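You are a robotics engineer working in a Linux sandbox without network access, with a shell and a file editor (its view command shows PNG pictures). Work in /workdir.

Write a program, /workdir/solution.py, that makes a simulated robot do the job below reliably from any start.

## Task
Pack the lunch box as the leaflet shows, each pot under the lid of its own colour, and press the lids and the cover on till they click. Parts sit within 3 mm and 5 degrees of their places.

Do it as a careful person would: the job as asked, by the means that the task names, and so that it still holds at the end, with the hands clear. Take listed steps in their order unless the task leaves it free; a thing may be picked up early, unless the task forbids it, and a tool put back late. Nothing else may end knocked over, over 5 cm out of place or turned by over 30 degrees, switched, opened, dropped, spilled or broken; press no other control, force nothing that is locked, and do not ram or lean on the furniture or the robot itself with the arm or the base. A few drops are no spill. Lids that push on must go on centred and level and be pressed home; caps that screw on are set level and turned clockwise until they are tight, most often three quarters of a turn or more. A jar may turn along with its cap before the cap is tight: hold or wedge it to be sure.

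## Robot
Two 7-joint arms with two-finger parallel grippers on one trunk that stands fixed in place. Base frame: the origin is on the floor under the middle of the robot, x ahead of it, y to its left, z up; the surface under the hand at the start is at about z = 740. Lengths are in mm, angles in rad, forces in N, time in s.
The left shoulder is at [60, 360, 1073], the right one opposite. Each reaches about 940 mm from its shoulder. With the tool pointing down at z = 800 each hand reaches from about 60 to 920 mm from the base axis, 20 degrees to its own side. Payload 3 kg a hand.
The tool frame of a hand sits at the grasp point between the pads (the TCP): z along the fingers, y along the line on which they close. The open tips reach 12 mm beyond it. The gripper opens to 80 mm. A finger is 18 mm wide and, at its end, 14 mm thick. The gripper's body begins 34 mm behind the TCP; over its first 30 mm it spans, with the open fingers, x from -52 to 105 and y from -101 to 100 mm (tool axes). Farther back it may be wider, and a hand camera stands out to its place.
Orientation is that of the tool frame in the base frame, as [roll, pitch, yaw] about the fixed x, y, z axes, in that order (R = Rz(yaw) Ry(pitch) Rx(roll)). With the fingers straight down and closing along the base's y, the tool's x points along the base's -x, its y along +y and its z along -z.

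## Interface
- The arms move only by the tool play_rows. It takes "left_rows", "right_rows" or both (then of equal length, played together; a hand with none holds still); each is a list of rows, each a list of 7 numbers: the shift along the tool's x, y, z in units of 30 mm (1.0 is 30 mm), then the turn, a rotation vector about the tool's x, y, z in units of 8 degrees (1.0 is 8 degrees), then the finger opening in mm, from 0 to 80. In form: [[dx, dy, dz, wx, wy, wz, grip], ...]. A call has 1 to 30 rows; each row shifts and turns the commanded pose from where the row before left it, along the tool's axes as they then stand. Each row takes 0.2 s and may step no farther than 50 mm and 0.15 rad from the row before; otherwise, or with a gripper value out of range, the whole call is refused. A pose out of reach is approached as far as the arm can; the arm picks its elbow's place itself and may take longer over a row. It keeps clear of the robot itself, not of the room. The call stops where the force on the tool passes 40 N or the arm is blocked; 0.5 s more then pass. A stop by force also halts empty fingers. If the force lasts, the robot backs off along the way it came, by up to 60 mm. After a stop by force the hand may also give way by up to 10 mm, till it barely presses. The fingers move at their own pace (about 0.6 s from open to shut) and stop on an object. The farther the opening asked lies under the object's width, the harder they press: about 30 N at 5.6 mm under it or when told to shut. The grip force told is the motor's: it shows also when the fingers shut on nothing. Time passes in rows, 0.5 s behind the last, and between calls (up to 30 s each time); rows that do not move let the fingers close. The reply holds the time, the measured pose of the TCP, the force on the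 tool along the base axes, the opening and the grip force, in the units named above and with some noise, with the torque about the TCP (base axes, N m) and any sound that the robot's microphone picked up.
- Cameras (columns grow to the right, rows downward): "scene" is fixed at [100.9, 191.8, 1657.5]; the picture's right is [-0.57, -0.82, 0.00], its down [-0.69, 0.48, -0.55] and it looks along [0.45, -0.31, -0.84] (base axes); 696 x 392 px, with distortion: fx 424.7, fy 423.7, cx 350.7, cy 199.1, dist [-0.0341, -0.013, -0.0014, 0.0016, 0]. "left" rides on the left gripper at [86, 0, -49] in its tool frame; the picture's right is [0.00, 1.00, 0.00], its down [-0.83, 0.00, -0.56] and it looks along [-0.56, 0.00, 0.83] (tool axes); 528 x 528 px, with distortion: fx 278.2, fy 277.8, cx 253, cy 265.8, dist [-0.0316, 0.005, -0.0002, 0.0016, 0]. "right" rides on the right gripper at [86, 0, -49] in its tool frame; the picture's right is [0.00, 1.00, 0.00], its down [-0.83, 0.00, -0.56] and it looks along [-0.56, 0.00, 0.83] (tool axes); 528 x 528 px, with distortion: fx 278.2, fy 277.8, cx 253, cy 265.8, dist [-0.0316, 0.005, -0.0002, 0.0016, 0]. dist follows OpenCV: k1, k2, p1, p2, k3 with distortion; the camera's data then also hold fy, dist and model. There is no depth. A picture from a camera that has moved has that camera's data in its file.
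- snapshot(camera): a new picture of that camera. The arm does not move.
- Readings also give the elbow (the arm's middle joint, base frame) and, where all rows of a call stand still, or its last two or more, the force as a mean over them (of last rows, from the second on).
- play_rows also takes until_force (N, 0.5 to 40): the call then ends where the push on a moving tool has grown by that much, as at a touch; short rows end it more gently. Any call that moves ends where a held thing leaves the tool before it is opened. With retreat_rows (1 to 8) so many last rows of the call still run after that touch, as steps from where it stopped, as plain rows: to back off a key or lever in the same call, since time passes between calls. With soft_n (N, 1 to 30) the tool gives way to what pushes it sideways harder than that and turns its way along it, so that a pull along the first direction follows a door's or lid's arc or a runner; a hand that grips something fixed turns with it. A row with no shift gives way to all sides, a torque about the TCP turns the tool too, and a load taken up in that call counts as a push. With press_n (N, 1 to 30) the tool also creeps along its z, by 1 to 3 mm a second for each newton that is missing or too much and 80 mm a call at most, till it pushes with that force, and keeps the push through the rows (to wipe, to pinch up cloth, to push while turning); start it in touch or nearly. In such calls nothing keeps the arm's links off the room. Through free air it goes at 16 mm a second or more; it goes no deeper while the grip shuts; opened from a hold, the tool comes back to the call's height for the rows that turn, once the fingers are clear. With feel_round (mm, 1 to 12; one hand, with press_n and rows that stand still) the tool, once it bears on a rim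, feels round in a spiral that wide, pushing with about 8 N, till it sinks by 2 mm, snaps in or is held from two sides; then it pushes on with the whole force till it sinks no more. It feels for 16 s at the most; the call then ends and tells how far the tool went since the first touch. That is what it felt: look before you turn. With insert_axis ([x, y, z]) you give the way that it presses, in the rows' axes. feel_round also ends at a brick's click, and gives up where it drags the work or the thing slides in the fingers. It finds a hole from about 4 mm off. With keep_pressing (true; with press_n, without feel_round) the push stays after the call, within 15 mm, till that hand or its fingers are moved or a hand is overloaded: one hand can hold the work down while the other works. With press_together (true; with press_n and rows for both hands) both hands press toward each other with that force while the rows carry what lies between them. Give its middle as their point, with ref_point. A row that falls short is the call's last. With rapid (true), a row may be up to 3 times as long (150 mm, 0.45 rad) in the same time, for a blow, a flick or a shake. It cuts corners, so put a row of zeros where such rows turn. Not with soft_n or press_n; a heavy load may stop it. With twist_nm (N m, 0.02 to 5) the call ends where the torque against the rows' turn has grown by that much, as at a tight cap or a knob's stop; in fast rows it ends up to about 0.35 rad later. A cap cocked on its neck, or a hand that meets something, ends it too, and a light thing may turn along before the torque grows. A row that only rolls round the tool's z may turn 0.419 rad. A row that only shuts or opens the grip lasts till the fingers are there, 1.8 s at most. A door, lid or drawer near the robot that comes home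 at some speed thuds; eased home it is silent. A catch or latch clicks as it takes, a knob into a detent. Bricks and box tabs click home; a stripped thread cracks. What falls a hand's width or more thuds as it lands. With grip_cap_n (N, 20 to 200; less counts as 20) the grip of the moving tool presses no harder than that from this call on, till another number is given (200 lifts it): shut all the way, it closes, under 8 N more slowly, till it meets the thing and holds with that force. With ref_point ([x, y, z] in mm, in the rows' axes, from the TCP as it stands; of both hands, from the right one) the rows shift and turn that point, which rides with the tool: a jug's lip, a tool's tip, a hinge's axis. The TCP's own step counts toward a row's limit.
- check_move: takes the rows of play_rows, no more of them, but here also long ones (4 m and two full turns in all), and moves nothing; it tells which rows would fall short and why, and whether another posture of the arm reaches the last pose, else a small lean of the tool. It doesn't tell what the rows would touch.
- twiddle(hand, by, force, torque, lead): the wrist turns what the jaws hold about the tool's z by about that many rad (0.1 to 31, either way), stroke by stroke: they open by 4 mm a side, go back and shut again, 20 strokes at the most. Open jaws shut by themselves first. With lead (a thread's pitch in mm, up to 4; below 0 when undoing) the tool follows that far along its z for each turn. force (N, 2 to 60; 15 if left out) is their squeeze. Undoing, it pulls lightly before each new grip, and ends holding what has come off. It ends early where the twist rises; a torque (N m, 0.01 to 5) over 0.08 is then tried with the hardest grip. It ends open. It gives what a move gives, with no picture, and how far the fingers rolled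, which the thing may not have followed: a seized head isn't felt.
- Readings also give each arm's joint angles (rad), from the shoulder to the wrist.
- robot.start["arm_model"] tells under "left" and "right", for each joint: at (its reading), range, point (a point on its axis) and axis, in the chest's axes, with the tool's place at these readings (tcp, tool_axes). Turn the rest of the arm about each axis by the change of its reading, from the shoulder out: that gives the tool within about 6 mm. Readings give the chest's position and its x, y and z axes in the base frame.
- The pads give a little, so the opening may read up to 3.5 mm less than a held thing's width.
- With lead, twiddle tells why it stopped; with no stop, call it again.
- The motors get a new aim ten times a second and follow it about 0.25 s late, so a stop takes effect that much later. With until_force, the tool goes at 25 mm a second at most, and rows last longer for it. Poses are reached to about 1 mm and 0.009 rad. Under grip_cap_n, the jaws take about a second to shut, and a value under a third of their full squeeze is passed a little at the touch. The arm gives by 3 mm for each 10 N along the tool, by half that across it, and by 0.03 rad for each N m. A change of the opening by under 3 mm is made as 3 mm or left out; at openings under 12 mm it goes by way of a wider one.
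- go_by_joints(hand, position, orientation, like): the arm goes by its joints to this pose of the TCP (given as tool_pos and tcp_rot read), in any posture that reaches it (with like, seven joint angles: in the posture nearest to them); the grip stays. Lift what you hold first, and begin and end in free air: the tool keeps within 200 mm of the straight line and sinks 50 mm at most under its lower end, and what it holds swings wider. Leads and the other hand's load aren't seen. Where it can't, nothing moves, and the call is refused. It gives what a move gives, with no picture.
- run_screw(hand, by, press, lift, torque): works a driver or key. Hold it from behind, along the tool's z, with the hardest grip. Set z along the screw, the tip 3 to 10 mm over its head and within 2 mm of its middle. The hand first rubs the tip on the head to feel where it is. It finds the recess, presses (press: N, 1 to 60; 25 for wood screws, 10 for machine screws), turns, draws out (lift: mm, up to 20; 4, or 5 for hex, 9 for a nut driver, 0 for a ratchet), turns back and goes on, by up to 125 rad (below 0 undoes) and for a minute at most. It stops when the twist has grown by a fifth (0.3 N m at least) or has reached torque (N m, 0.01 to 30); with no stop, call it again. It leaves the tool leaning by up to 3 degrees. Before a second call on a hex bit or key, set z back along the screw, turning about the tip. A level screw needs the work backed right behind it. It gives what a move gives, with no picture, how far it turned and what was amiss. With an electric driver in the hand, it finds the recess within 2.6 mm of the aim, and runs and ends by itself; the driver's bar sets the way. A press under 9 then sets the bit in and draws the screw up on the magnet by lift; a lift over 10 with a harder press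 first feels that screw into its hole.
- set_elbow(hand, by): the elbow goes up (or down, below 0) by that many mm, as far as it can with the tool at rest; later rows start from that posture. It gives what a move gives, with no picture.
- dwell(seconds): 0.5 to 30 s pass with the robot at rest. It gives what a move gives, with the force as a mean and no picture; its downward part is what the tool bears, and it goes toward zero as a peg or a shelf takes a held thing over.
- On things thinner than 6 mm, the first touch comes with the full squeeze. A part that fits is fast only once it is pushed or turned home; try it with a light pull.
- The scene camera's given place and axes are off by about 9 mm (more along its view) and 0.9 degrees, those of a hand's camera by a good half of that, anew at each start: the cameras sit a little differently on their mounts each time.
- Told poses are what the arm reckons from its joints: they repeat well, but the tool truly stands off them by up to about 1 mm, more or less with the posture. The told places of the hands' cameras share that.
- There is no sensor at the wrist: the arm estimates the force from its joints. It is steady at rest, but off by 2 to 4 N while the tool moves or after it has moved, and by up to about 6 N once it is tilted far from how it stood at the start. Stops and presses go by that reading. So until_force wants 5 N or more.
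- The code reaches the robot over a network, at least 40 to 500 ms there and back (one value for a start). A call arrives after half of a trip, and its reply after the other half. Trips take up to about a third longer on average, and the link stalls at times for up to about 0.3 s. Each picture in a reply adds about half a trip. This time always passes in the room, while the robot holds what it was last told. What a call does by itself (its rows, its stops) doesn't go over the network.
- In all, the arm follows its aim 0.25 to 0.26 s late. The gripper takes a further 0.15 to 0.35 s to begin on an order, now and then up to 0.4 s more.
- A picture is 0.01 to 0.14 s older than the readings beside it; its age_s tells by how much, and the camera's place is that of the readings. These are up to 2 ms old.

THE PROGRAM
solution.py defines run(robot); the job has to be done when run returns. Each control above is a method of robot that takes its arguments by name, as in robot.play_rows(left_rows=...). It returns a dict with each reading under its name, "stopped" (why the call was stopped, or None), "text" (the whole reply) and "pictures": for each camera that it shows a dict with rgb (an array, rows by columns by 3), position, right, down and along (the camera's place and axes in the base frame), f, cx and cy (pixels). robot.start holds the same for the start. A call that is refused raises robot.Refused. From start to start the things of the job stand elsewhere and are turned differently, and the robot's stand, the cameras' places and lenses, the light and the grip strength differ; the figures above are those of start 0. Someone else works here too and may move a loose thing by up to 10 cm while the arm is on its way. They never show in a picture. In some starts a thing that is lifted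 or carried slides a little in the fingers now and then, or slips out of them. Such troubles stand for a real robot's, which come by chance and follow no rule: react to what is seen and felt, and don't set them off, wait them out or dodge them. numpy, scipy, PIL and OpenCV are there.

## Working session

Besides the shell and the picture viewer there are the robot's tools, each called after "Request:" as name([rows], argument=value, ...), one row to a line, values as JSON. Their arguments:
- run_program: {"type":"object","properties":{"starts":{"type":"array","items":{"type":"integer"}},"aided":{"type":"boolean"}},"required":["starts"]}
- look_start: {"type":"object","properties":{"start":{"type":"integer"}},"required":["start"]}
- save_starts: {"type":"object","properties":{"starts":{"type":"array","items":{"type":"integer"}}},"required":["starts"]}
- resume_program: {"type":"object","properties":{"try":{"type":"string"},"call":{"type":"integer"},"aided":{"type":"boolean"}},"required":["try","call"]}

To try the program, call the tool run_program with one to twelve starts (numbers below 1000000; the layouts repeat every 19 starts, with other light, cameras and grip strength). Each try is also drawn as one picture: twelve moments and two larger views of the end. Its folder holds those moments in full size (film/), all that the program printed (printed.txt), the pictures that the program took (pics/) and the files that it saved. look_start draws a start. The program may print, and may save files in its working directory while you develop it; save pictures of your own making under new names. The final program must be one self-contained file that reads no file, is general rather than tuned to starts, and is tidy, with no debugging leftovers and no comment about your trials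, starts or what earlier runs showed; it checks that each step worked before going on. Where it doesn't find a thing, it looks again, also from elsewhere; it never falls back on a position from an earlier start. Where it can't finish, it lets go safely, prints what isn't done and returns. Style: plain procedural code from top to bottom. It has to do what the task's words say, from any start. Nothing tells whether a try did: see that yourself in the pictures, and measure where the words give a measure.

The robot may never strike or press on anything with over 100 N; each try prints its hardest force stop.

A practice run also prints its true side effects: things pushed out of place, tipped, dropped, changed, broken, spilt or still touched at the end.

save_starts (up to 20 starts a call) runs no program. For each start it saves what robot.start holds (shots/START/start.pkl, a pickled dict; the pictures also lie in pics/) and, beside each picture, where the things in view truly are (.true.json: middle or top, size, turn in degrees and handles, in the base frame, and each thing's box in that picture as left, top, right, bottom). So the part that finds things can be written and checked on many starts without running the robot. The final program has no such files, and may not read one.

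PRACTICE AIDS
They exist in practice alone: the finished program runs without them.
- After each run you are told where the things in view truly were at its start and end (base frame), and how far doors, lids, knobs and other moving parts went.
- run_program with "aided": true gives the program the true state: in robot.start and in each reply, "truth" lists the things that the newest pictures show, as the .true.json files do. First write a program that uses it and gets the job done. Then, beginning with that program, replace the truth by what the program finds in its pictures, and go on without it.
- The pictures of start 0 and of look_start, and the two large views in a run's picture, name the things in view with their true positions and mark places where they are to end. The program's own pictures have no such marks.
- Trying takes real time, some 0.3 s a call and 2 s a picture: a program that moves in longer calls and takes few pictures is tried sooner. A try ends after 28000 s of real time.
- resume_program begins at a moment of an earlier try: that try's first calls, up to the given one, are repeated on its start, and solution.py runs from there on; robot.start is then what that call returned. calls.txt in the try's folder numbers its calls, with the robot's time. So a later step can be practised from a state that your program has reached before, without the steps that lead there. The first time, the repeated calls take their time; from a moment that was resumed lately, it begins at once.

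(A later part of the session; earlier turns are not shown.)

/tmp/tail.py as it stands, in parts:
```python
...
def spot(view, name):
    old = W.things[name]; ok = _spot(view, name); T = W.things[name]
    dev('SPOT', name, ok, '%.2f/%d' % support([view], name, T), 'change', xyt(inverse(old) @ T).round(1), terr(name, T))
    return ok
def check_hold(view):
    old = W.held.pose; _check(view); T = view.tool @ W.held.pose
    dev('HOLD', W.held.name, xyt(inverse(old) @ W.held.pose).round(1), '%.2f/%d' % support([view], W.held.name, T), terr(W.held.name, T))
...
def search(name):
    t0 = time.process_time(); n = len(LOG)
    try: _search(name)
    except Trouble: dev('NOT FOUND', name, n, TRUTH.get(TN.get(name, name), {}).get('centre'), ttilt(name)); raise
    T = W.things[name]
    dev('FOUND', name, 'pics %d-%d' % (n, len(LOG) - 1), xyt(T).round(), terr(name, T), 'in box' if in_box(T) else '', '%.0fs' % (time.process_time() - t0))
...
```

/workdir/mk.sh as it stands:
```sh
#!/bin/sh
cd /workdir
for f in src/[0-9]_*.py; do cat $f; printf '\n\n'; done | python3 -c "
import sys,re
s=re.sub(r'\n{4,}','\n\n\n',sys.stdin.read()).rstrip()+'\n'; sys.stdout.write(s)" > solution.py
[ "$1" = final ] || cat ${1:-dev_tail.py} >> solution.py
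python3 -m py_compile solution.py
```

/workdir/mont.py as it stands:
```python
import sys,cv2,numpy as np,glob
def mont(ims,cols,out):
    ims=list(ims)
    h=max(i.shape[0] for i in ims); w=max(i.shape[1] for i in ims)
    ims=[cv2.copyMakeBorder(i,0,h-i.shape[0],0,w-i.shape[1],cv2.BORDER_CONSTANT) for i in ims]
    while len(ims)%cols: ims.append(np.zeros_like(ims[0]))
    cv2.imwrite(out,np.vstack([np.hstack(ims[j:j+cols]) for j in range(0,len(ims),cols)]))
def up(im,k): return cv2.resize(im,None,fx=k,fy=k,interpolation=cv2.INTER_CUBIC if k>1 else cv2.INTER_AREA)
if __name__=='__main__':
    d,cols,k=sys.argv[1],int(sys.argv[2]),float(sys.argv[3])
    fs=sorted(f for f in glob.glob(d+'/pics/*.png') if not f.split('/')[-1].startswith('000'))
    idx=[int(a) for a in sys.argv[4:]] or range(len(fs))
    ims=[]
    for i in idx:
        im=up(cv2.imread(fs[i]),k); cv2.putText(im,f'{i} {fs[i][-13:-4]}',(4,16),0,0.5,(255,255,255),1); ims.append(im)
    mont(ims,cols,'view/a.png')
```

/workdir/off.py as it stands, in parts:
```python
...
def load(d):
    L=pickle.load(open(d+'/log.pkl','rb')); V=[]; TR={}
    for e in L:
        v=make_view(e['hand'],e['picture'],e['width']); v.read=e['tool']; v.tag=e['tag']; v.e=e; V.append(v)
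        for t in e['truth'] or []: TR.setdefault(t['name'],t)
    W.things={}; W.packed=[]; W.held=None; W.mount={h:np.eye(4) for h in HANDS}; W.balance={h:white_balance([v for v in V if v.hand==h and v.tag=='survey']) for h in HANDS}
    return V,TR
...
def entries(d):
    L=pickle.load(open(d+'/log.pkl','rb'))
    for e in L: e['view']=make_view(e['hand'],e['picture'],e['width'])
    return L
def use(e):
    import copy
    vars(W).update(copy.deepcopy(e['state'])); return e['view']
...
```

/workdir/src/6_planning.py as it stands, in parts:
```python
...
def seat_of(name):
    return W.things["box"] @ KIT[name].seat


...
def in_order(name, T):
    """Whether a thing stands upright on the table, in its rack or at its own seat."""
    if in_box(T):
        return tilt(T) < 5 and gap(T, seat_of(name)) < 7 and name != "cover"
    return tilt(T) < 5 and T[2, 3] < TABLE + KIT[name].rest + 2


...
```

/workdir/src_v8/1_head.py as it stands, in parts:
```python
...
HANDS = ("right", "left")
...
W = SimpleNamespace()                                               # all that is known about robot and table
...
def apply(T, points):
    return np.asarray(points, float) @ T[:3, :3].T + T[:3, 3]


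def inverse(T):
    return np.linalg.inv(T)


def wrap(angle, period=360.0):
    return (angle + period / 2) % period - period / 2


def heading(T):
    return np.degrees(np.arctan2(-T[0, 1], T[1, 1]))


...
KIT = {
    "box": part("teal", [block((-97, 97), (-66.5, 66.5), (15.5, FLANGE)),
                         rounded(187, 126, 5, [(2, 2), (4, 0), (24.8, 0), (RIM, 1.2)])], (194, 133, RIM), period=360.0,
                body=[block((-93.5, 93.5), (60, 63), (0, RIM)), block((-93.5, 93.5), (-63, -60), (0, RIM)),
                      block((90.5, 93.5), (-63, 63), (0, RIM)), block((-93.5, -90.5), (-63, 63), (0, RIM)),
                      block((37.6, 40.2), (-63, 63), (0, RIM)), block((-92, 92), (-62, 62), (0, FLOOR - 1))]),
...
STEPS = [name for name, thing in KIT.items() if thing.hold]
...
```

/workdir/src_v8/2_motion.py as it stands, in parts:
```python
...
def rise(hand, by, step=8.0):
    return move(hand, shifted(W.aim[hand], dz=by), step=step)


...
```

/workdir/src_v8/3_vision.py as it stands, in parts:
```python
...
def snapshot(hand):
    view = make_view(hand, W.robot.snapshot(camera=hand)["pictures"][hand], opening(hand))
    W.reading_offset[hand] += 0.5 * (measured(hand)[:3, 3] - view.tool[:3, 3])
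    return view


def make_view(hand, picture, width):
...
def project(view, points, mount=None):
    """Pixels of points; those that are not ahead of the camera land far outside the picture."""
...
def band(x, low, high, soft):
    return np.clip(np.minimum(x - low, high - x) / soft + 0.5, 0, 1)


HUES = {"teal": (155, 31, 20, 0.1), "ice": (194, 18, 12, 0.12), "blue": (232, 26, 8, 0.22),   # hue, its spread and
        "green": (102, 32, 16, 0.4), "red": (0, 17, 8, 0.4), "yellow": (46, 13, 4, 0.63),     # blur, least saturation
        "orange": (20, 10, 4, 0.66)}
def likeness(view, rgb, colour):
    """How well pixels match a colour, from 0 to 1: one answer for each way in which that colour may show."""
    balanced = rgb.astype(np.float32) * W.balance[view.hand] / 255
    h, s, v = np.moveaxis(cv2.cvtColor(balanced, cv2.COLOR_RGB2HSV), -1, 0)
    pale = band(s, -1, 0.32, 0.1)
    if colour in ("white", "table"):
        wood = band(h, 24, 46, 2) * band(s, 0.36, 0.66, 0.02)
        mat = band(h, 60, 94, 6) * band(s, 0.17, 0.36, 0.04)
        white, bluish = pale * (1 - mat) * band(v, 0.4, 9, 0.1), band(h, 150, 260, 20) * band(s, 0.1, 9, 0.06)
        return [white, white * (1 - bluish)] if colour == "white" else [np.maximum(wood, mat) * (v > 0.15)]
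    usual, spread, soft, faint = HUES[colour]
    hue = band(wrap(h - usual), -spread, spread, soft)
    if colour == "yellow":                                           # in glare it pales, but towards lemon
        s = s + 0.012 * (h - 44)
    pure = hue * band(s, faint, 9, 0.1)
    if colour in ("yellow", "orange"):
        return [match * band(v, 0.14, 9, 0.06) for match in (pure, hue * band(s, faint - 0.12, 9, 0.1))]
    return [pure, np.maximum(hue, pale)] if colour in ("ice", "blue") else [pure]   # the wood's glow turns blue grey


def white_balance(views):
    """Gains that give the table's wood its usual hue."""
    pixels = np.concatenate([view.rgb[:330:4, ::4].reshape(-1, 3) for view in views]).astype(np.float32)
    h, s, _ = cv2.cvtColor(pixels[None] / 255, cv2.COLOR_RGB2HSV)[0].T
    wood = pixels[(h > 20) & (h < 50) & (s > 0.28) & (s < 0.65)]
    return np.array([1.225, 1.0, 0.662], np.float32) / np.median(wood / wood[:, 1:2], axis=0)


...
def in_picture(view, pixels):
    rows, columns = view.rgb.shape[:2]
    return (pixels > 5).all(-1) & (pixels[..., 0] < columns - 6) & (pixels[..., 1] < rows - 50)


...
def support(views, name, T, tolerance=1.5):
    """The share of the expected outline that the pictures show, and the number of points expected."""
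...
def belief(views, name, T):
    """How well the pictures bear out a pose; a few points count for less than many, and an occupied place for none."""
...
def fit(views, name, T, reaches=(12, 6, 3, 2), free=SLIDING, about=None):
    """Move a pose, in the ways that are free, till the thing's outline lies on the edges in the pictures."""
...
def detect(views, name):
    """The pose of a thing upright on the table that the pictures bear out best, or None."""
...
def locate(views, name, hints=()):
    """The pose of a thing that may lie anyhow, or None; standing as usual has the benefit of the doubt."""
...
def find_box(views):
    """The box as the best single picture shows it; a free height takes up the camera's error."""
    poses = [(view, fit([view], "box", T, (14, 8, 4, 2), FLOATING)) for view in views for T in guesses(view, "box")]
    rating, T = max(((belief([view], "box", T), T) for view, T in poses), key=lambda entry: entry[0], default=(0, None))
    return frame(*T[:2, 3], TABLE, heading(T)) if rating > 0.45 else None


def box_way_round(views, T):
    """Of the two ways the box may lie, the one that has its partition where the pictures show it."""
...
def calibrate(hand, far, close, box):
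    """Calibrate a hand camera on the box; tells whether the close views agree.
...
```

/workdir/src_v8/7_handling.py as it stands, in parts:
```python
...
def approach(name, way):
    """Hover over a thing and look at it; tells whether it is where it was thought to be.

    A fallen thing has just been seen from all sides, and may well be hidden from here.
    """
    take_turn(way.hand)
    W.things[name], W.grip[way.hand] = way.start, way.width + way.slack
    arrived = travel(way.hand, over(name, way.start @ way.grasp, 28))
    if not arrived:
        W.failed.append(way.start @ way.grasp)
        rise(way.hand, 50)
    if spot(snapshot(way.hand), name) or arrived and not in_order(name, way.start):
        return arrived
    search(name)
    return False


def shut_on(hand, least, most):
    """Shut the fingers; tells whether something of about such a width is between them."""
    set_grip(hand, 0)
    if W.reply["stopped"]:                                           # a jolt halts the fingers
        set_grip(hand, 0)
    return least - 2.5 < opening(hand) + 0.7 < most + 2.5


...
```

```bash
cd /workdir && cat > t59.py <<'E'
from off import *
import json
def pics(d):
    out=[]
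    for p in sorted([p for p in glob.glob(d+'/pics/*.png') if 'scene' not in p and '/000_' not in p],key=lambda p:int(p.split('/')[-1].split('_')[0])):
        j=json.load(open(p[:-3]+'json')); j['rgb']=cv2.imread(p)[:,:,::-1].copy(); v=make_view('left' if 'left' in p else 'right',j,80.0); v.path=p; out.append(v)
    return out
if __name__=='__main__':
  for d in sorted(glob.glob('runs/%s_start*'%sys.argv[1])):
    V=pics(d); W.things={}; W.packed=[]; W.held=None; W.mount={h:np.eye(4) for h in HANDS}
    far=V[:9]; close={'right':V[9:15],'left':V[15:21]}
    W.balance={h:white_balance([v for v in far if v.hand==h]) for h in HANDS}
    box=find_box(far); W.things['box']=box
    assert all(calibrate(h,[v for v in far if v.hand==h],close[h],box) for h in HANDS)
    W.things['box']=box_way_round(V[9:21],W.things['box'])
    W.packed=STEPS[:-1]
    for n in W.packed: W.things[n]=seat_of(n)
    v=V[-4]; ok=spot(v,'box'); out=[]
    for n in STEPS[6:-1]:
        T=fit([v],n,W.things[n],(8,4,2,2)); e=inverse(seat_of(n))@T
        out.append('%s %.1f%s (%.2f)'%(n.split()[0],np.linalg.norm(e[:2,3]),'/%.1f°'%wrap(heading(e)) if KIT[n].period else '',support([v],n,T,2.5)[0]))
    print(d[-3:],ok,' '.join(out),flush=True)
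E
python3 t59.py 037
```

```text
170 True red 0.4 (0.95) yellow 0.9 (1.00) green 1.0 (0.92) blue 0.7 (0.98) ice 0.8/0.0° (0.81) spoon 0.9/-0.1° (0.99)
171 True red 1.1 (0.88) yellow 0.6 (0.97) green 0.9 (0.92) blue 0.4 (0.90) ice 1.3/-0.3° (0.87) spoon 1.0/-0.1° (0.97)
172 True red 0.9 (0.96) yellow 0.8 (0.99) green 1.1 (0.90) blue 0.6 (0.93) ice 0.9/0.6° (0.94) spoon 0.5/0.7° (1.00)
173 True red 0.1 (0.98) yellow 1.3 (0.99) green 1.0 (0.97) blue 0.5 (0.97) ice 1.5/-0.1° (0.87) spoon 1.2/-0.2° (0.99)
174 True red 0.8 (0.92) yellow 1.3 (0.98) green 0.8 (0.88) blue 0.2 (0.93) ice 2.5/-0.3° (0.87) spoon 0.3/-0.3° (1.00)
175 True red 1.4 (0.87) yellow 0.7 (1.00) green 0.8 (0.96) blue 0.9 (1.00) ice 1.2/0.3° (0.98) spoon 1.1/-0.1° (0.99)
176 True red 0.1 (0.87) yellow 0.9 (0.94) green 1.0 (0.88) blue 1.2 (0.96) ice 1.0/-0.2° (0.97) spoon 1.0/-0.4° (0.99)
177 True red 0.9 (1.00) yellow 0.0 (0.99) green 1.2 (0.98) blue 0.8 (0.99) ice 0.7/-0.1° (0.86) spoon 0.5/-0.2° (0.98)
178 True red 1.0 (0.92) yellow 0.9 (1.00) green 0.7 (0.97) blue 0.7 (1.00) ice 0.5/-0.4° (0.96) spoon 0.5/0.2° (1.00)
179 True red 0.6 (0.95) yellow 0.8 (1.00) green 1.1 (0.89) blue 1.3 (0.96) ice 0.6/0.3° (0.96) spoon 0.1/0.5° (0.99)
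180 True red 0.9 (0.93) yellow 1.0 (0.98) green 6.7 (0.19) blue 0.7 (0.89) ice 1.2/0.2° (0.95) spoon 0.9/0.6° (0.99)
181 True red 0.1 (0.90) yellow 0.5 (1.00) green 0.4 (0.41) blue 0.5 (1.00) ice 0.3/-0.3° (0.98) spoon 0.2/-0.6° (1.00)
```

```bash
cd /workdir && cat > t60.py <<'E'
import sys,glob,cv2,numpy as np
tiles=[]
for d in sorted(glob.glob('runs/%s_start*'%sys.argv[1])):
    calls=[l.split()[3] for l in open(d+'/calls.txt') if l[0].isdigit()]
    P=sorted([p for p in glob.glob(d+'/pics/*.png') if 'scene' not in p and '/000_' not in p],key=lambda p:int(p.split('/')[-1].split('_')[0]))
    import json
    Z=[json.load(open(p[:-3]+'json'))['position'][2] for p in P]
    at=[i for i,c in enumerate(calls) if c=='snapshot']
    k=21
    while k<len(P)-3:
        if min(Z[k:k+3])>975:
            print(d[-3:],'search from picture',k,'calls since the picture before:',at[k]-at[k-1])
            for q in (k-1,k+1):
                im=cv2.resize(cv2.imread(P[q]),(380,380),interpolation=cv2.INTER_AREA); cv2.putText(im,'%s #%d'%(d[-3:],q),(5,22),0,0.7,(255,255,255),2); tiles.append(im)
            k+=9
        else: k+=1
while len(tiles)%4: tiles.append(tiles[0]*0)
cv2.imwrite('view/a.png',np.vstack([np.hstack(tiles[i:i+4]) for i in range(0,len(tiles),4)]))
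E
python3 t60.py 037
```

```text
172 search from picture 45 calls since the picture before: 3
173 search from picture 41 calls since the picture before: 3
178 search from picture 22 calls since the picture before: 14
180 search from picture 37 calls since the picture before: 13
181 search from picture 28 calls since the picture before: 10
181 search from picture 41 calls since the picture before: 11
181 search from picture 57 calls since the picture before: 9
181 search from picture 81 calls since the picture before: 12
```

View /workdir/view/a.png

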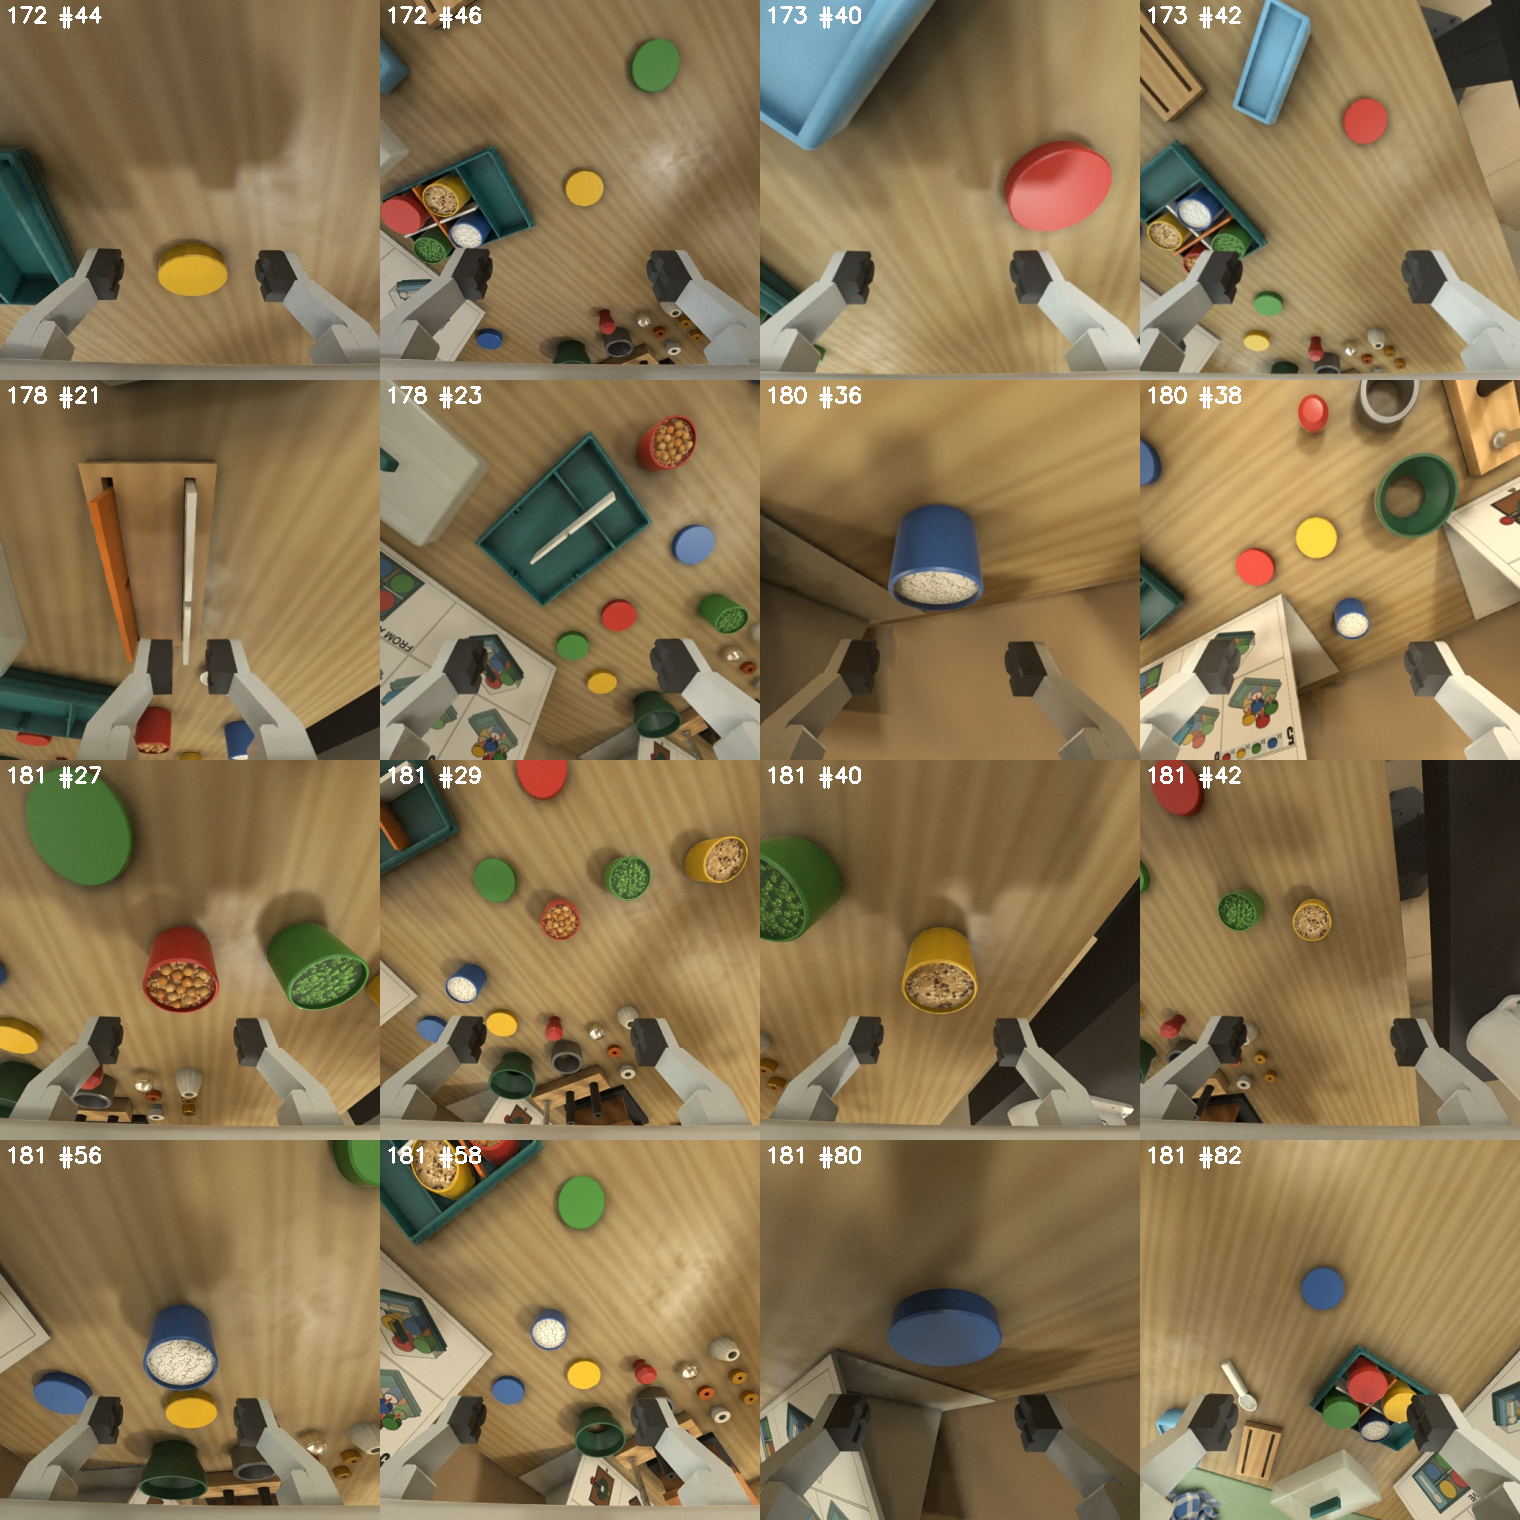

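```bash
cd /workdir && grep -h -E "^(PLACED|SPOT|HOLD)" runs/03[2-6]_*/dev.txt runs/02[6-9]_*/dev.txt runs/03[01]_*/dev.txt | python3 -c "
import sys,re,collections
D=collections.defaultdict(list)
for l in sys.stdin:
    m=re.search(r'(\d\.\d\d)/(\d+)',l); n=re.match(r'(\w+) ((?:\w+ (?:pot|lid|divider|pack))|\w+)',l)
    D[(n[1],n[2])].append(float(m[1]))
import numpy as np
for k in sorted(D):
    a=np.array(D[k]); a=a[a>0.1]; print(k,len(a),np.percentile(a,[0,1,5,50]).round(2),(a<0.6).sum())
"
cat > t61.py <<'E'
from t59 import *
for d in ('runs/037_start180','runs/037_start181','runs/037_start177','runs/037_start173'):
    V=pics(d); W.things={}; W.packed=[]; W.held=None; W.mount={h:np.eye(4) for h in HANDS}
    far=V[:9]; close={'right':V[9:15],'left':V[15:21]}
    W.balance={h:white_balance([v for v in far if v.hand==h]) for h in HANDS}
    box=find_box(far); W.things['box']=box
    assert all(calibrate(h,[v for v in far if v.hand==h],close[h],box) for h in HANDS)
    W.things['box']=box_way_round(V[9:21],W.things['box'])
    W.packed=STEPS[:-1]
    for n in W.packed: W.things[n]=seat_of(n)
    v=V[-4]; spot(v,'box')
    hsv=cv2.cvtColor(v.rgb.astype(np.float32)*W.balance[v.hand]/255,cv2.COLOR_RGB2HSV)
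    for n in STEPS[6:10]:
        p=project(v,apply(seat_of(n),[(r*np.cos(a),r*np.sin(a),12) for r in (10,18,24) for a in np.arange(0,6.28,.3)])); p=p[in_picture(v,p)].round().astype(int)
        x=hsv[p[:,1],p[:,0]]; print(d[-3:],n,'h',np.percentile(wrap(x[:,0]-HUES[KIT[n].colour][0])+HUES[KIT[n].colour][0],[5,50,95]).round(),'s',np.percentile(x[:,1],[5,50,95]).round(2))
E
python3 t61.py
```

```text
('HOLD', 'blue lid') 55 [0.75 0.81 0.89 0.96] 0
('HOLD', 'blue pot') 47 [0.76 0.77 0.81 0.95] 0
('HOLD', 'cover') 47 [0.8  0.8  0.82 1.  ] 0
('HOLD', 'green lid') 48 [0.38 0.39 0.45 0.7 ] 16
('HOLD', 'green pot') 47 [0.62 0.7  0.81 0.95] 0
('HOLD', 'ice pack') 46 [0.44 0.5  0.66 0.96] 2
('HOLD', 'orange divider') 146 [0.43 0.55 0.8  0.98] 4
('HOLD', 'red lid') 51 [0.84 0.84 0.88 0.97] 0
('HOLD', 'red pot') 54 [0.85 0.86 0.88 0.97] 0
('HOLD', 'spoon') 48 [0.72 0.74 0.8  0.94] 0
('HOLD', 'white divider') 58 [0.56 0.63 0.87 1.  ] 1
('HOLD', 'yellow lid') 50 [0.31 0.4  0.51 0.94] 6
('HOLD', 'yellow pot') 121 [0.69 0.81 0.88 0.97] 0
('PLACED', 'blue lid') 142 [0.83 0.87 0.9  0.97] 0
('PLACED', 'blue pot') 47 [0.75 0.81 0.93 0.99] 0
('PLACED', 'cover') 44 [0.95 0.96 0.97 1.  ] 0
('PLACED', 'green lid') 137 [0.33 0.48 0.67 0.89] 6
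('PLACED', 'green pot') 47 [0.59 0.61 0.68 0.95] 1
('PLACED', 'ice pack') 46 [0.67 0.76 0.88 0.96] 0
('PLACED', 'orange divider') 49 [0.57 0.75 0.96 1.  ] 1
('PLACED', 'red lid') 149 [0.8  0.81 0.85 0.96] 0
('PLACED', 'red pot') 48 [0.77 0.79 0.82 0.96] 0
('PLACED', 'spoon') 115 [0.2  0.38 0.86 0.98] 2
('PLACED', 'white divider') 48 [0.93 0.94 0.95 0.99] 0
('PLACED', 'yellow lid') 137 [0.36 0.52 0.89 0.99] 2
('PLACED', 'yellow pot') 47 [0.88 0.88 0.89 1.  ] 0
('SPOT', 'blue lid') 93 [0.82 0.82 0.9  0.98] 0
('SPOT', 'blue pot') 118 [0.55 0.64 0.85 0.98] 1
('SPOT', 'box') 1543 [0.12 0.54 0.66 0.95] 43
('SPOT', 'cover') 66 [0.53 0.54 0.74 1.  ] 2
('SPOT', 'green lid') 93 [0.57 0.57 0.75 0.95] 3
('SPOT', 'green pot') 119 [0.46 0.54 0.68 0.87] 2
('SPOT', 'ice pack') 101 [0.53 0.86 0.91 1.  ] 1
('SPOT', 'orange divider') 137 [0.69 0.74 0.84 0.99] 0
('SPOT', 'red lid') 105 [0.76 0.77 0.83 0.97] 0
('SPOT', 'red pot') 111 [0.49 0.53 0.74 0.94] 2
('SPOT', 'spoon') 149 [0.21 0.3  0.65 0.98] 6
('SPOT', 'white divider') 155 [0.11 0.55 0.7  0.99] 3
('SPOT', 'yellow lid') 88 [0.71 0.79 0.91 0.99] 0
('SPOT', 'yellow pot') 119 [0.29 0.51 0.78 0.98] 3
180 red lid h [6. 7. 9.] s [0.51 0.62 0.7 ]
180 yellow lid h [41. 42. 43.] s [0.75 0.8  0.84]
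180 green lid h [91. 93. 96.] s [0.33 0.36 0.39]
180 blue lid h [216. 218. 219.] s [0.4  0.45 0.49]
181 red lid h [6. 7. 8.] s [0.53 0.62 0.7 ]
181 yellow lid h [41. 42. 42.] s [0.76 0.79 0.81]
181 green lid h [87. 90. 97.] s [0.27 0.32 0.43]
181 blue lid h [216. 217. 219.] s [0.49 0.53 0.57]
177 red lid h [5. 5. 6.] s [0.57 0.6  0.64]
177 yellow lid h [40. 42. 42.] s [0.66 0.68 0.71]
177 green lid h [ 99. 101. 103.] s [0.53 0.54 0.56]
177 blue lid h [215. 216. 217.] s [0.52 0.55 0.58]
173 red lid h [6. 6. 7.] s [0.59 0.61 0.65]
173 yellow lid h [40. 42. 43.] s [0.65 0.67 0.7 ]
173 green lid h [ 98.  99. 100.] s [0.52 0.54 0.56]
173 blue lid h [215. 216. 218.] s [0.48 0.52 0.57]grep: runs/03[01]_*/dev.txt: No such file or directory
```

```bash
cd /workdir && ls -d runs/0[23]* | awk -F_ '{print $1}' | uniq -c | tr '\n' ' '; cat > t62.py <<'E'
from off import *
base=likeness
def variant(lo,smin):
    def lk(view,rgb,colour):
        out=base(view,rgb,colour)
        if colour=='green':
            h,s,v=np.moveaxis(cv2.cvtColor(rgb.astype(np.float32)*W.balance[view.hand]/255,cv2.COLOR_RGB2HSV),-1,0)
            out=out+[band(wrap(h-102),-32,32,16)*band(s,smin,9,0.1)]
        return out
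    return lk
R=[]
for d in sorted(glob.glob('runs/02[3-7]_start*')+glob.glob('runs/03[236]_start*')):
    try: L=pickle.load(open(d+'/log.pkl','rb'))
    except Exception: continue
    for i,e in enumerate(L):
        st=e['state']; TR={t['name']:t for t in e['truth'] or []}
        for n in ('green lid','green pot'):
            if n not in TR or TR[n].get('tilt',0)>3 or 'mount' not in st: continue
            held=st.get('held')
            if held and held.name==n and 'sight_seat' in e['tag']: kind='hold'
            elif n in st.get('things',{}) and 'approach' in e['tag'] and np.linalg.norm(e['tool'][:2,3]-st['things'][n][:2,3])<25 and not (n=='green pot' and 'green lid' in st['packed']): kind='spot'
            elif n in st.get('packed',[]) and 'look_at_box' in e['tag'] and (n=='green lid' or st['packed'][-1]==n): kind='placed'
            else: continue
            e['view']=make_view(e['hand'],e['picture'],e['width']); row=[]
            for lk in (base,variant(0,0.28),variant(0,0.22)):
                likeness=lk; v=use(e)
                if kind=='hold': check_hold(v); T=v.tool@W.held.pose; sh=support([v],n,T)[0]
                elif kind=='spot': T=fit([v],n,W.things[n]); sh=support([v],n,T,3.0)[0]
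                else: T=fit([v],n,W.things[n],(8,4,2,2)); sh=support([v],n,T,2.5)[0]
                row.append([sh,*(apply(T,(0,0,KIT[n].size[2]/2))-TR[n]['centre'])])
            R.append((kind,n,d[5:],i,np.array(row)))
pickle.dump(R,open('/tmp/R.pkl','wb'))
for kind in ('spot','hold','placed'):
  for n in ('green lid','green pot'):
    A=np.array([r[4] for r in R if r[0]==kind and r[1]==n and r[4][:,0].max()>0.15])
    for k in range(3):
        err=np.linalg.norm(A[:,k,1:3],axis=1)
        print(kind,n,len(A),k,'share',np.percentile(A[:,k,0],[0,2,10,50]).round(2),'err',np.percentile(err,[50,90,98,100]).round(1),'z',np.percentile(abs(A[:,k,3]),[50,90,100]).round(1))
E
time python3 t62.py
```

```text
     12 runs/020       6 runs/021      12 runs/022       8 runs/023       8 runs/024      12 runs/025      12 runs/026       8 runs/027       1 runs/028       1 runs/029       1 runs/030       1 runs/031       8 runs/032      12 runs/033       1 runs/034       1 runs/035      12 runs/036      12 runs/037 spot green lid 128 0 share [0.59 0.65 0.83 0.97] err [0.9 1.5 1.8 2.8] z [0.  0.  0.2]
spot green lid 128 1 share [0.59 0.65 0.83 0.97] err [0.9 1.5 1.8 2.8] z [0.  0.  0.2]
spot green lid 128 2 share [0.59 0.65 0.83 0.97] err [0.9 1.5 1.8 2.8] z [0.  0.  0.2]
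spot green pot 89 0 share [0.75 0.78 0.87 0.98] err [0.9 1.7 2.1 2.6] z [0.  0.  0.5]
spot green pot 89 1 share [0.75 0.78 0.87 0.98] err [0.9 1.7 2.1 2.6] z [0.  0.  0.5]
spot green pot 89 2 share [0.75 0.78 0.87 0.98] err [0.9 1.7 2.1 2.6] z [0.  0.  0.5]
hold green lid 77 0 share [0.38 0.4  0.47 0.74] err [0.9 1.7 2.  2.1] z [0.3 0.6 1.7]
hold green lid 77 1 share [0.38 0.4  0.47 0.74] err [0.9 1.7 2.  2.1] z [0.3 0.6 1.7]
hold green lid 77 2 share [0.38 0.4  0.47 0.74] err [0.9 1.7 2.  2.1] z [0.3 0.6 1.7]
hold green pot 73 0 share [0.62 0.78 0.84 0.95] err [0.9 1.8 2.  2.1] z [0.3 0.7 2.8]
hold green pot 73 1 share [0.62 0.78 0.84 0.95] err [0.9 1.8 2.  2.1] z [0.3 0.7 2.8]
hold green pot 73 2 share [0.62 0.78 0.84 0.95] err [0.9 1.8 2.  2.1] z [0.3 0.7 2.8]
placed green lid 568 0 share [0.25 0.37 0.73 0.89] err [0.9 1.6 2.3 2.8] z [0. 0. 0.]
placed green lid 568 1 share [0.25 0.37 0.73 0.89] err [0.9 1.6 2.3 2.8] z [0. 0. 0.]
placed green lid 568 2 share [0.25 0.37 0.73 0.89] err [0.9 1.6 2.3 2.8] z [0. 0. 0.]
placed green pot 74 0 share [0.59 0.66 0.78 0.95] err [1.1 1.9 2.3 3.6] z [0. 0. 0.]
placed green pot 74 1 share [0.59 0.66 0.78 0.95] err [1.1 1.9 2.3 3.6] z [0. 0. 0.]
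placed green pot 74 2 share [0.59 0.66 0.78 0.95] err [1.1 1.9 2.3 3.6] z [0. 0. 0.]
real	2m53.322s
user	2m46.185s
sys	0m4.165s
```

```bash
cd /workdir && sed -i 's/^from off import \*/from off import *\nimport off/; s/likeness=lk; v=use/off.likeness=lk; v=use/' t62.py && time python3 t62.py
```

```text
spot green lid 128 0 share [0.59 0.65 0.83 0.97] err [0.9 1.5 1.8 2.8] z [0.  0.  0.2]
spot green lid 128 1 share [0.8  0.83 0.89 0.98] err [0.9 1.5 1.8 2.8] z [0.  0.  0.2]
spot green lid 128 2 share [0.81 0.83 0.89 0.98] err [0.9 1.5 1.8 2.8] z [0.  0.  0.2]
spot green pot 89 0 share [0.75 0.78 0.87 0.98] err [0.9 1.7 2.1 2.6] z [0.  0.  0.5]
spot green pot 89 1 share [0.75 0.78 0.87 0.98] err [0.9 1.7 2.1 2.6] z [0.  0.  0.5]
spot green pot 89 2 share [0.75 0.78 0.87 0.98] err [0.9 1.7 2.1 2.6] z [0.  0.  0.5]
hold green lid 77 0 share [0.38 0.4  0.47 0.74] err [0.9 1.7 2.  2.1] z [0.3 0.6 1.7]
hold green lid 77 1 share [0.52 0.64 0.84 0.91] err [0.9 1.7 2.  2.1] z [0.3 0.6 1. ]
hold green lid 77 2 share [0.84 0.85 0.87 0.92] err [0.9 1.7 2.  2.1] z [0.3 0.6 1. ]
hold green pot 73 0 share [0.62 0.78 0.84 0.95] err [0.9 1.8 2.  2.1] z [0.3 0.7 2.8]
hold green pot 73 1 share [0.62 0.78 0.83 0.95] err [0.9 1.8 2.  2.1] z [0.3 0.7 2.8]
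hold green pot 73 2 share [0.66 0.78 0.84 0.95] err [0.9 1.8 2.  2.1] z [0.3 0.8 2.8]
placed green lid 568 0 share [0.25 0.37 0.73 0.89] err [0.9 1.6 2.3 2.8] z [0. 0. 0.]
placed green lid 568 1 share [0.6  0.81 0.84 0.9 ] err [0.9 1.6 2.3 2.7] z [0. 0. 0.]
placed green lid 568 2 share [0.74 0.82 0.84 0.9 ] err [0.9 1.6 2.3 2.7] z [0. 0. 0.]
placed green pot 74 0 share [0.59 0.66 0.78 0.95] err [1.1 1.9 2.3 3.6] z [0. 0. 0.]
placed green pot 74 1 share [0.6  0.63 0.78 0.95] err [1.1 1.9 2.3 3.7] z [0. 0. 0.]
placed green pot 74 2 share [0.6  0.63 0.78 0.95] err [1.1 1.9 2.3 3.6] z [0. 0. 0.]
real	2m42.689s
user	2m38.332s
sys	0m2.831s
```

```bash
cd /workdir && python3 - <<'E'
p='src/3_vision.py'; s=open(p).read()
old='''    return [pure, np.maximum(hue, pale)] if colour in ("ice", "blue")'''
new='''    if colour == "green":                                            # in glare it is as pale as the mat
        return [pure, hue * band(s, 0.22, 9, 0.1)]
    return [pure, np.maximum(hue, pale)] if colour in ("ice", "blue")'''
assert old in s; open(p,'w').write(s.replace(old,new))
p='src/7_handling.py'; s=open(p).read()
old=s[s.index("    if not arrived:\n        W.failed.append(way.start"):s.index("def shut_on")]
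new='''    if not arrived:
        rise(way.hand, 50)
    seen = spot(snapshot(way.hand), name) or arrived and not in_order(name, way.start)
    if not (arrived and seen):                                       # next time from another side
        W.failed.append(way.start @ way.grasp)
    if not seen:
        search(name)
    return arrived and seen


'''
open(p,'w').write(s.replace(old,new))
E
cat > t63.py <<'E'
from off import *
import off
new=likeness
def old(view,rgb,colour):
    out=new(view,rgb,colour); return out[:1] if colour=='green' else out
rows=[]
for d in sorted(glob.glob('runs/02[5-7]_start*')+glob.glob('runs/03[236]_start*')):
    try: L=entries(d)
    except Exception: continue
    TR={}
    for e in L[:21]:
        for t in e['truth'] or []: TR.setdefault(t['name'],t)
    e=[e for e in L if 'approach' in e['tag']][0]; V=[x['view'] for x in L[:9]]; row=[]
    for lk in (old,new):
        off.likeness=lk; use(e); W.held=None; W.things={k:v for k,v in W.things.items() if k in ('box','orange divider','red pot','yellow pot')}; t0=time.time()
        for n in ('green pot','green lid'):
            T=detect(V,n); row+=[99,0] if T is None else [np.linalg.norm(T[:2,3]-TR[n]['centre'][:2]),belief(V,n,T)]
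            if T is not None: W.things[n]=T
        row.append(time.time()-t0)
    rows.append(row)
    if max(row[0],row[2],row[5],row[7])>4: print(d,np.round(row,2))
A=np.array(rows); print(len(A)); print(A.min(0),np.median(A,0),A.max(0),sep='\n')
# searches for green things
for d in sorted(glob.glob('runs/02[0-7]_start*')+glob.glob('runs/03[236]_start*')):
    import re
    try: txt=open(d+'/dev.txt').read()
    except Exception: continue
    M=re.findall(r'^FOUND (green \w+) pics (\d+)-(\d+)',txt,re.M)
    if not M: continue
    L=entries(d)
    for n,a,b in M:
        a,b=int(a),int(b)
        if b-a!=8: continue
        t=[t for e in L[a:b+1] for t in e['truth'] or [] if t['name']==n][-1]; out=[]
        for lk in (old,new):
            off.likeness=lk; use(L[a]); W.things.pop(n,None); t0=time.time()
            T=locate([e['view'] for e in L[a:a+3]],n)
            if T is not None: T=locate([e['view'] for e in L[a+3:b+1]],n,[T])
            out.append(None if T is None else '%.1f %.0fs'%(np.linalg.norm(apply(T,(0,0,KIT[n].size[2]/2))-t['centre']),time.time()-t0))
        print(d[5:],n,t.get('tilt',0),out,flush=True)
E
time python3 t63.py
```

```text
64
[0.09 0.57 0.03 0.45 0.56 0.13 0.58 0.01 0.59 1.05]
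[1.17 0.7  0.94 0.74 1.03 1.15 0.69 0.98 0.75 1.58]
[2.14 0.8  2.31 0.82 1.63 2.13 0.79 2.31 0.82 2.29]
022_start60 green lid 0 ['1.2 2s', '1.2 4s']
023_start77 green pot 90 ['1.2 3s', '1.1 9s']
023_start77 green pot 54 ['0.9 6s', '0.9 11s']
023_start77 green pot 52 ['0.7 4s', '0.7 9s']
023_start77 green pot 51 ['1.2 3s', '1.2 9s']
023_start77 green pot 49 [None, None]Traceback (most recent call last):
  File "/workdir/t63.py", line 34, in <module>
    t=[t for e in L[a:b+1] for t in e['truth'] or [] if t['name']==n][-1]; out=[]
      ~~~~~~~~~~~~~~~~~~~~~~~~~~~~~~~~~~~~~~~~~~~~~~~~~~~~~~~~~~~~~~~^^^^
IndexError: list index out of range

real	3m55.311s
user	3m51.200s
sys	0m5.747s
```

```bash
cd /workdir && python3 - <<'E'
s=open('t63.py').read()
a=s.index("rows=[]"); b=s.index("# searches")
s=s[:a]+s[b:]
s=s.replace("        t=[t for e in L[a:b+1] for t in e['truth'] or [] if t['name']==n][-1]; out=[]","        t=[t for e in L[a:b+1] for t in e['truth'] or [] if t['name']==n]; out=[]\n        if not t: continue\n        t=t[-1]").replace("02[0-7]_start","02[4-7]_start")
open('t64.py','w').write(s)
E
time python3 t64.py
```

```text
024_start24 green lid 0 ['1.0 2s', '1.0 5s']
024_start26 green lid 0 ['0.4 7s', '0.4 10s']
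024_start28 green pot 0 ['1.0 3s', '0.9 8s']
024_start28 green lid 180 ['0.8 2s', '0.8 5s']
025_start100 green pot 0 ['0.3 3s', '0.3 7s']
026_start112 green pot 26 ['0.3 2s', '0.3 3s']
026_start114 green pot 0 ['0.3 2s', '0.3 3s']
026_start116 green pot 0 ['1.0 3s', '1.0 6s']
026_start116 green lid 0 ['1.2 6s', '1.1 9s']
026_start117 green lid 0 ['0.4 4s', '0.4 10s']
026_start118 green pot 0 ['0.1 3s', '0.1 5s']
026_start120 green pot 90 ['1.3 2s', '1.3 2s']
026_start120 green pot 0 ['0.7 2s', '0.7 3s']
026_start122 green pot 0 ['0.9 4s', '0.9 6s']
026_start122 green lid 0 ['1.2 2s', '1.2 3s']
026_start123 green pot 90 ['0.7 2s', '0.7 7s']
026_start123 green pot 0 ['1.1 2s', '1.1 7s']
027_start126 green lid 180 ['0.9 3s', '0.9 8s']
027_start129 green lid 30 ['0.9 3s', '0.9 9s']
032_start134 green lid 36 ['1.2 3s', '1.2 9s']
033_start142 green pot 0 ['1.4 4s', '1.4 8s']
real	3m17.339s
user	3m17.768s
sys	0m1.867s
```

```bash
cd /workdir && ./mk.sh final && python3 lint.py && diff solution_final_v1.py solution.py
```

```text
unused ['run']
long []
479a480,481
>     if colour == "green":                                            # in glare it is as pale as the mat
>         return [pure, hue * band(s, 0.22, 9, 0.1)]
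1341d1342
<         W.failed.append(way.start @ way.grasp)
1343,1346c1344,1349
<     if spot(snapshot(way.hand), name) or arrived and not in_order(name, way.start):
<         return arrived
<     search(name)
<     return False
---
>     seen = spot(snapshot(way.hand), name) or arrived and not in_order(name, way.start)
>     if not (arrived and seen):                                       # next time from another side
>         W.failed.append(way.start @ way.grasp)
>     if not seen:
>         search(name)
>     return arrived and seen
```

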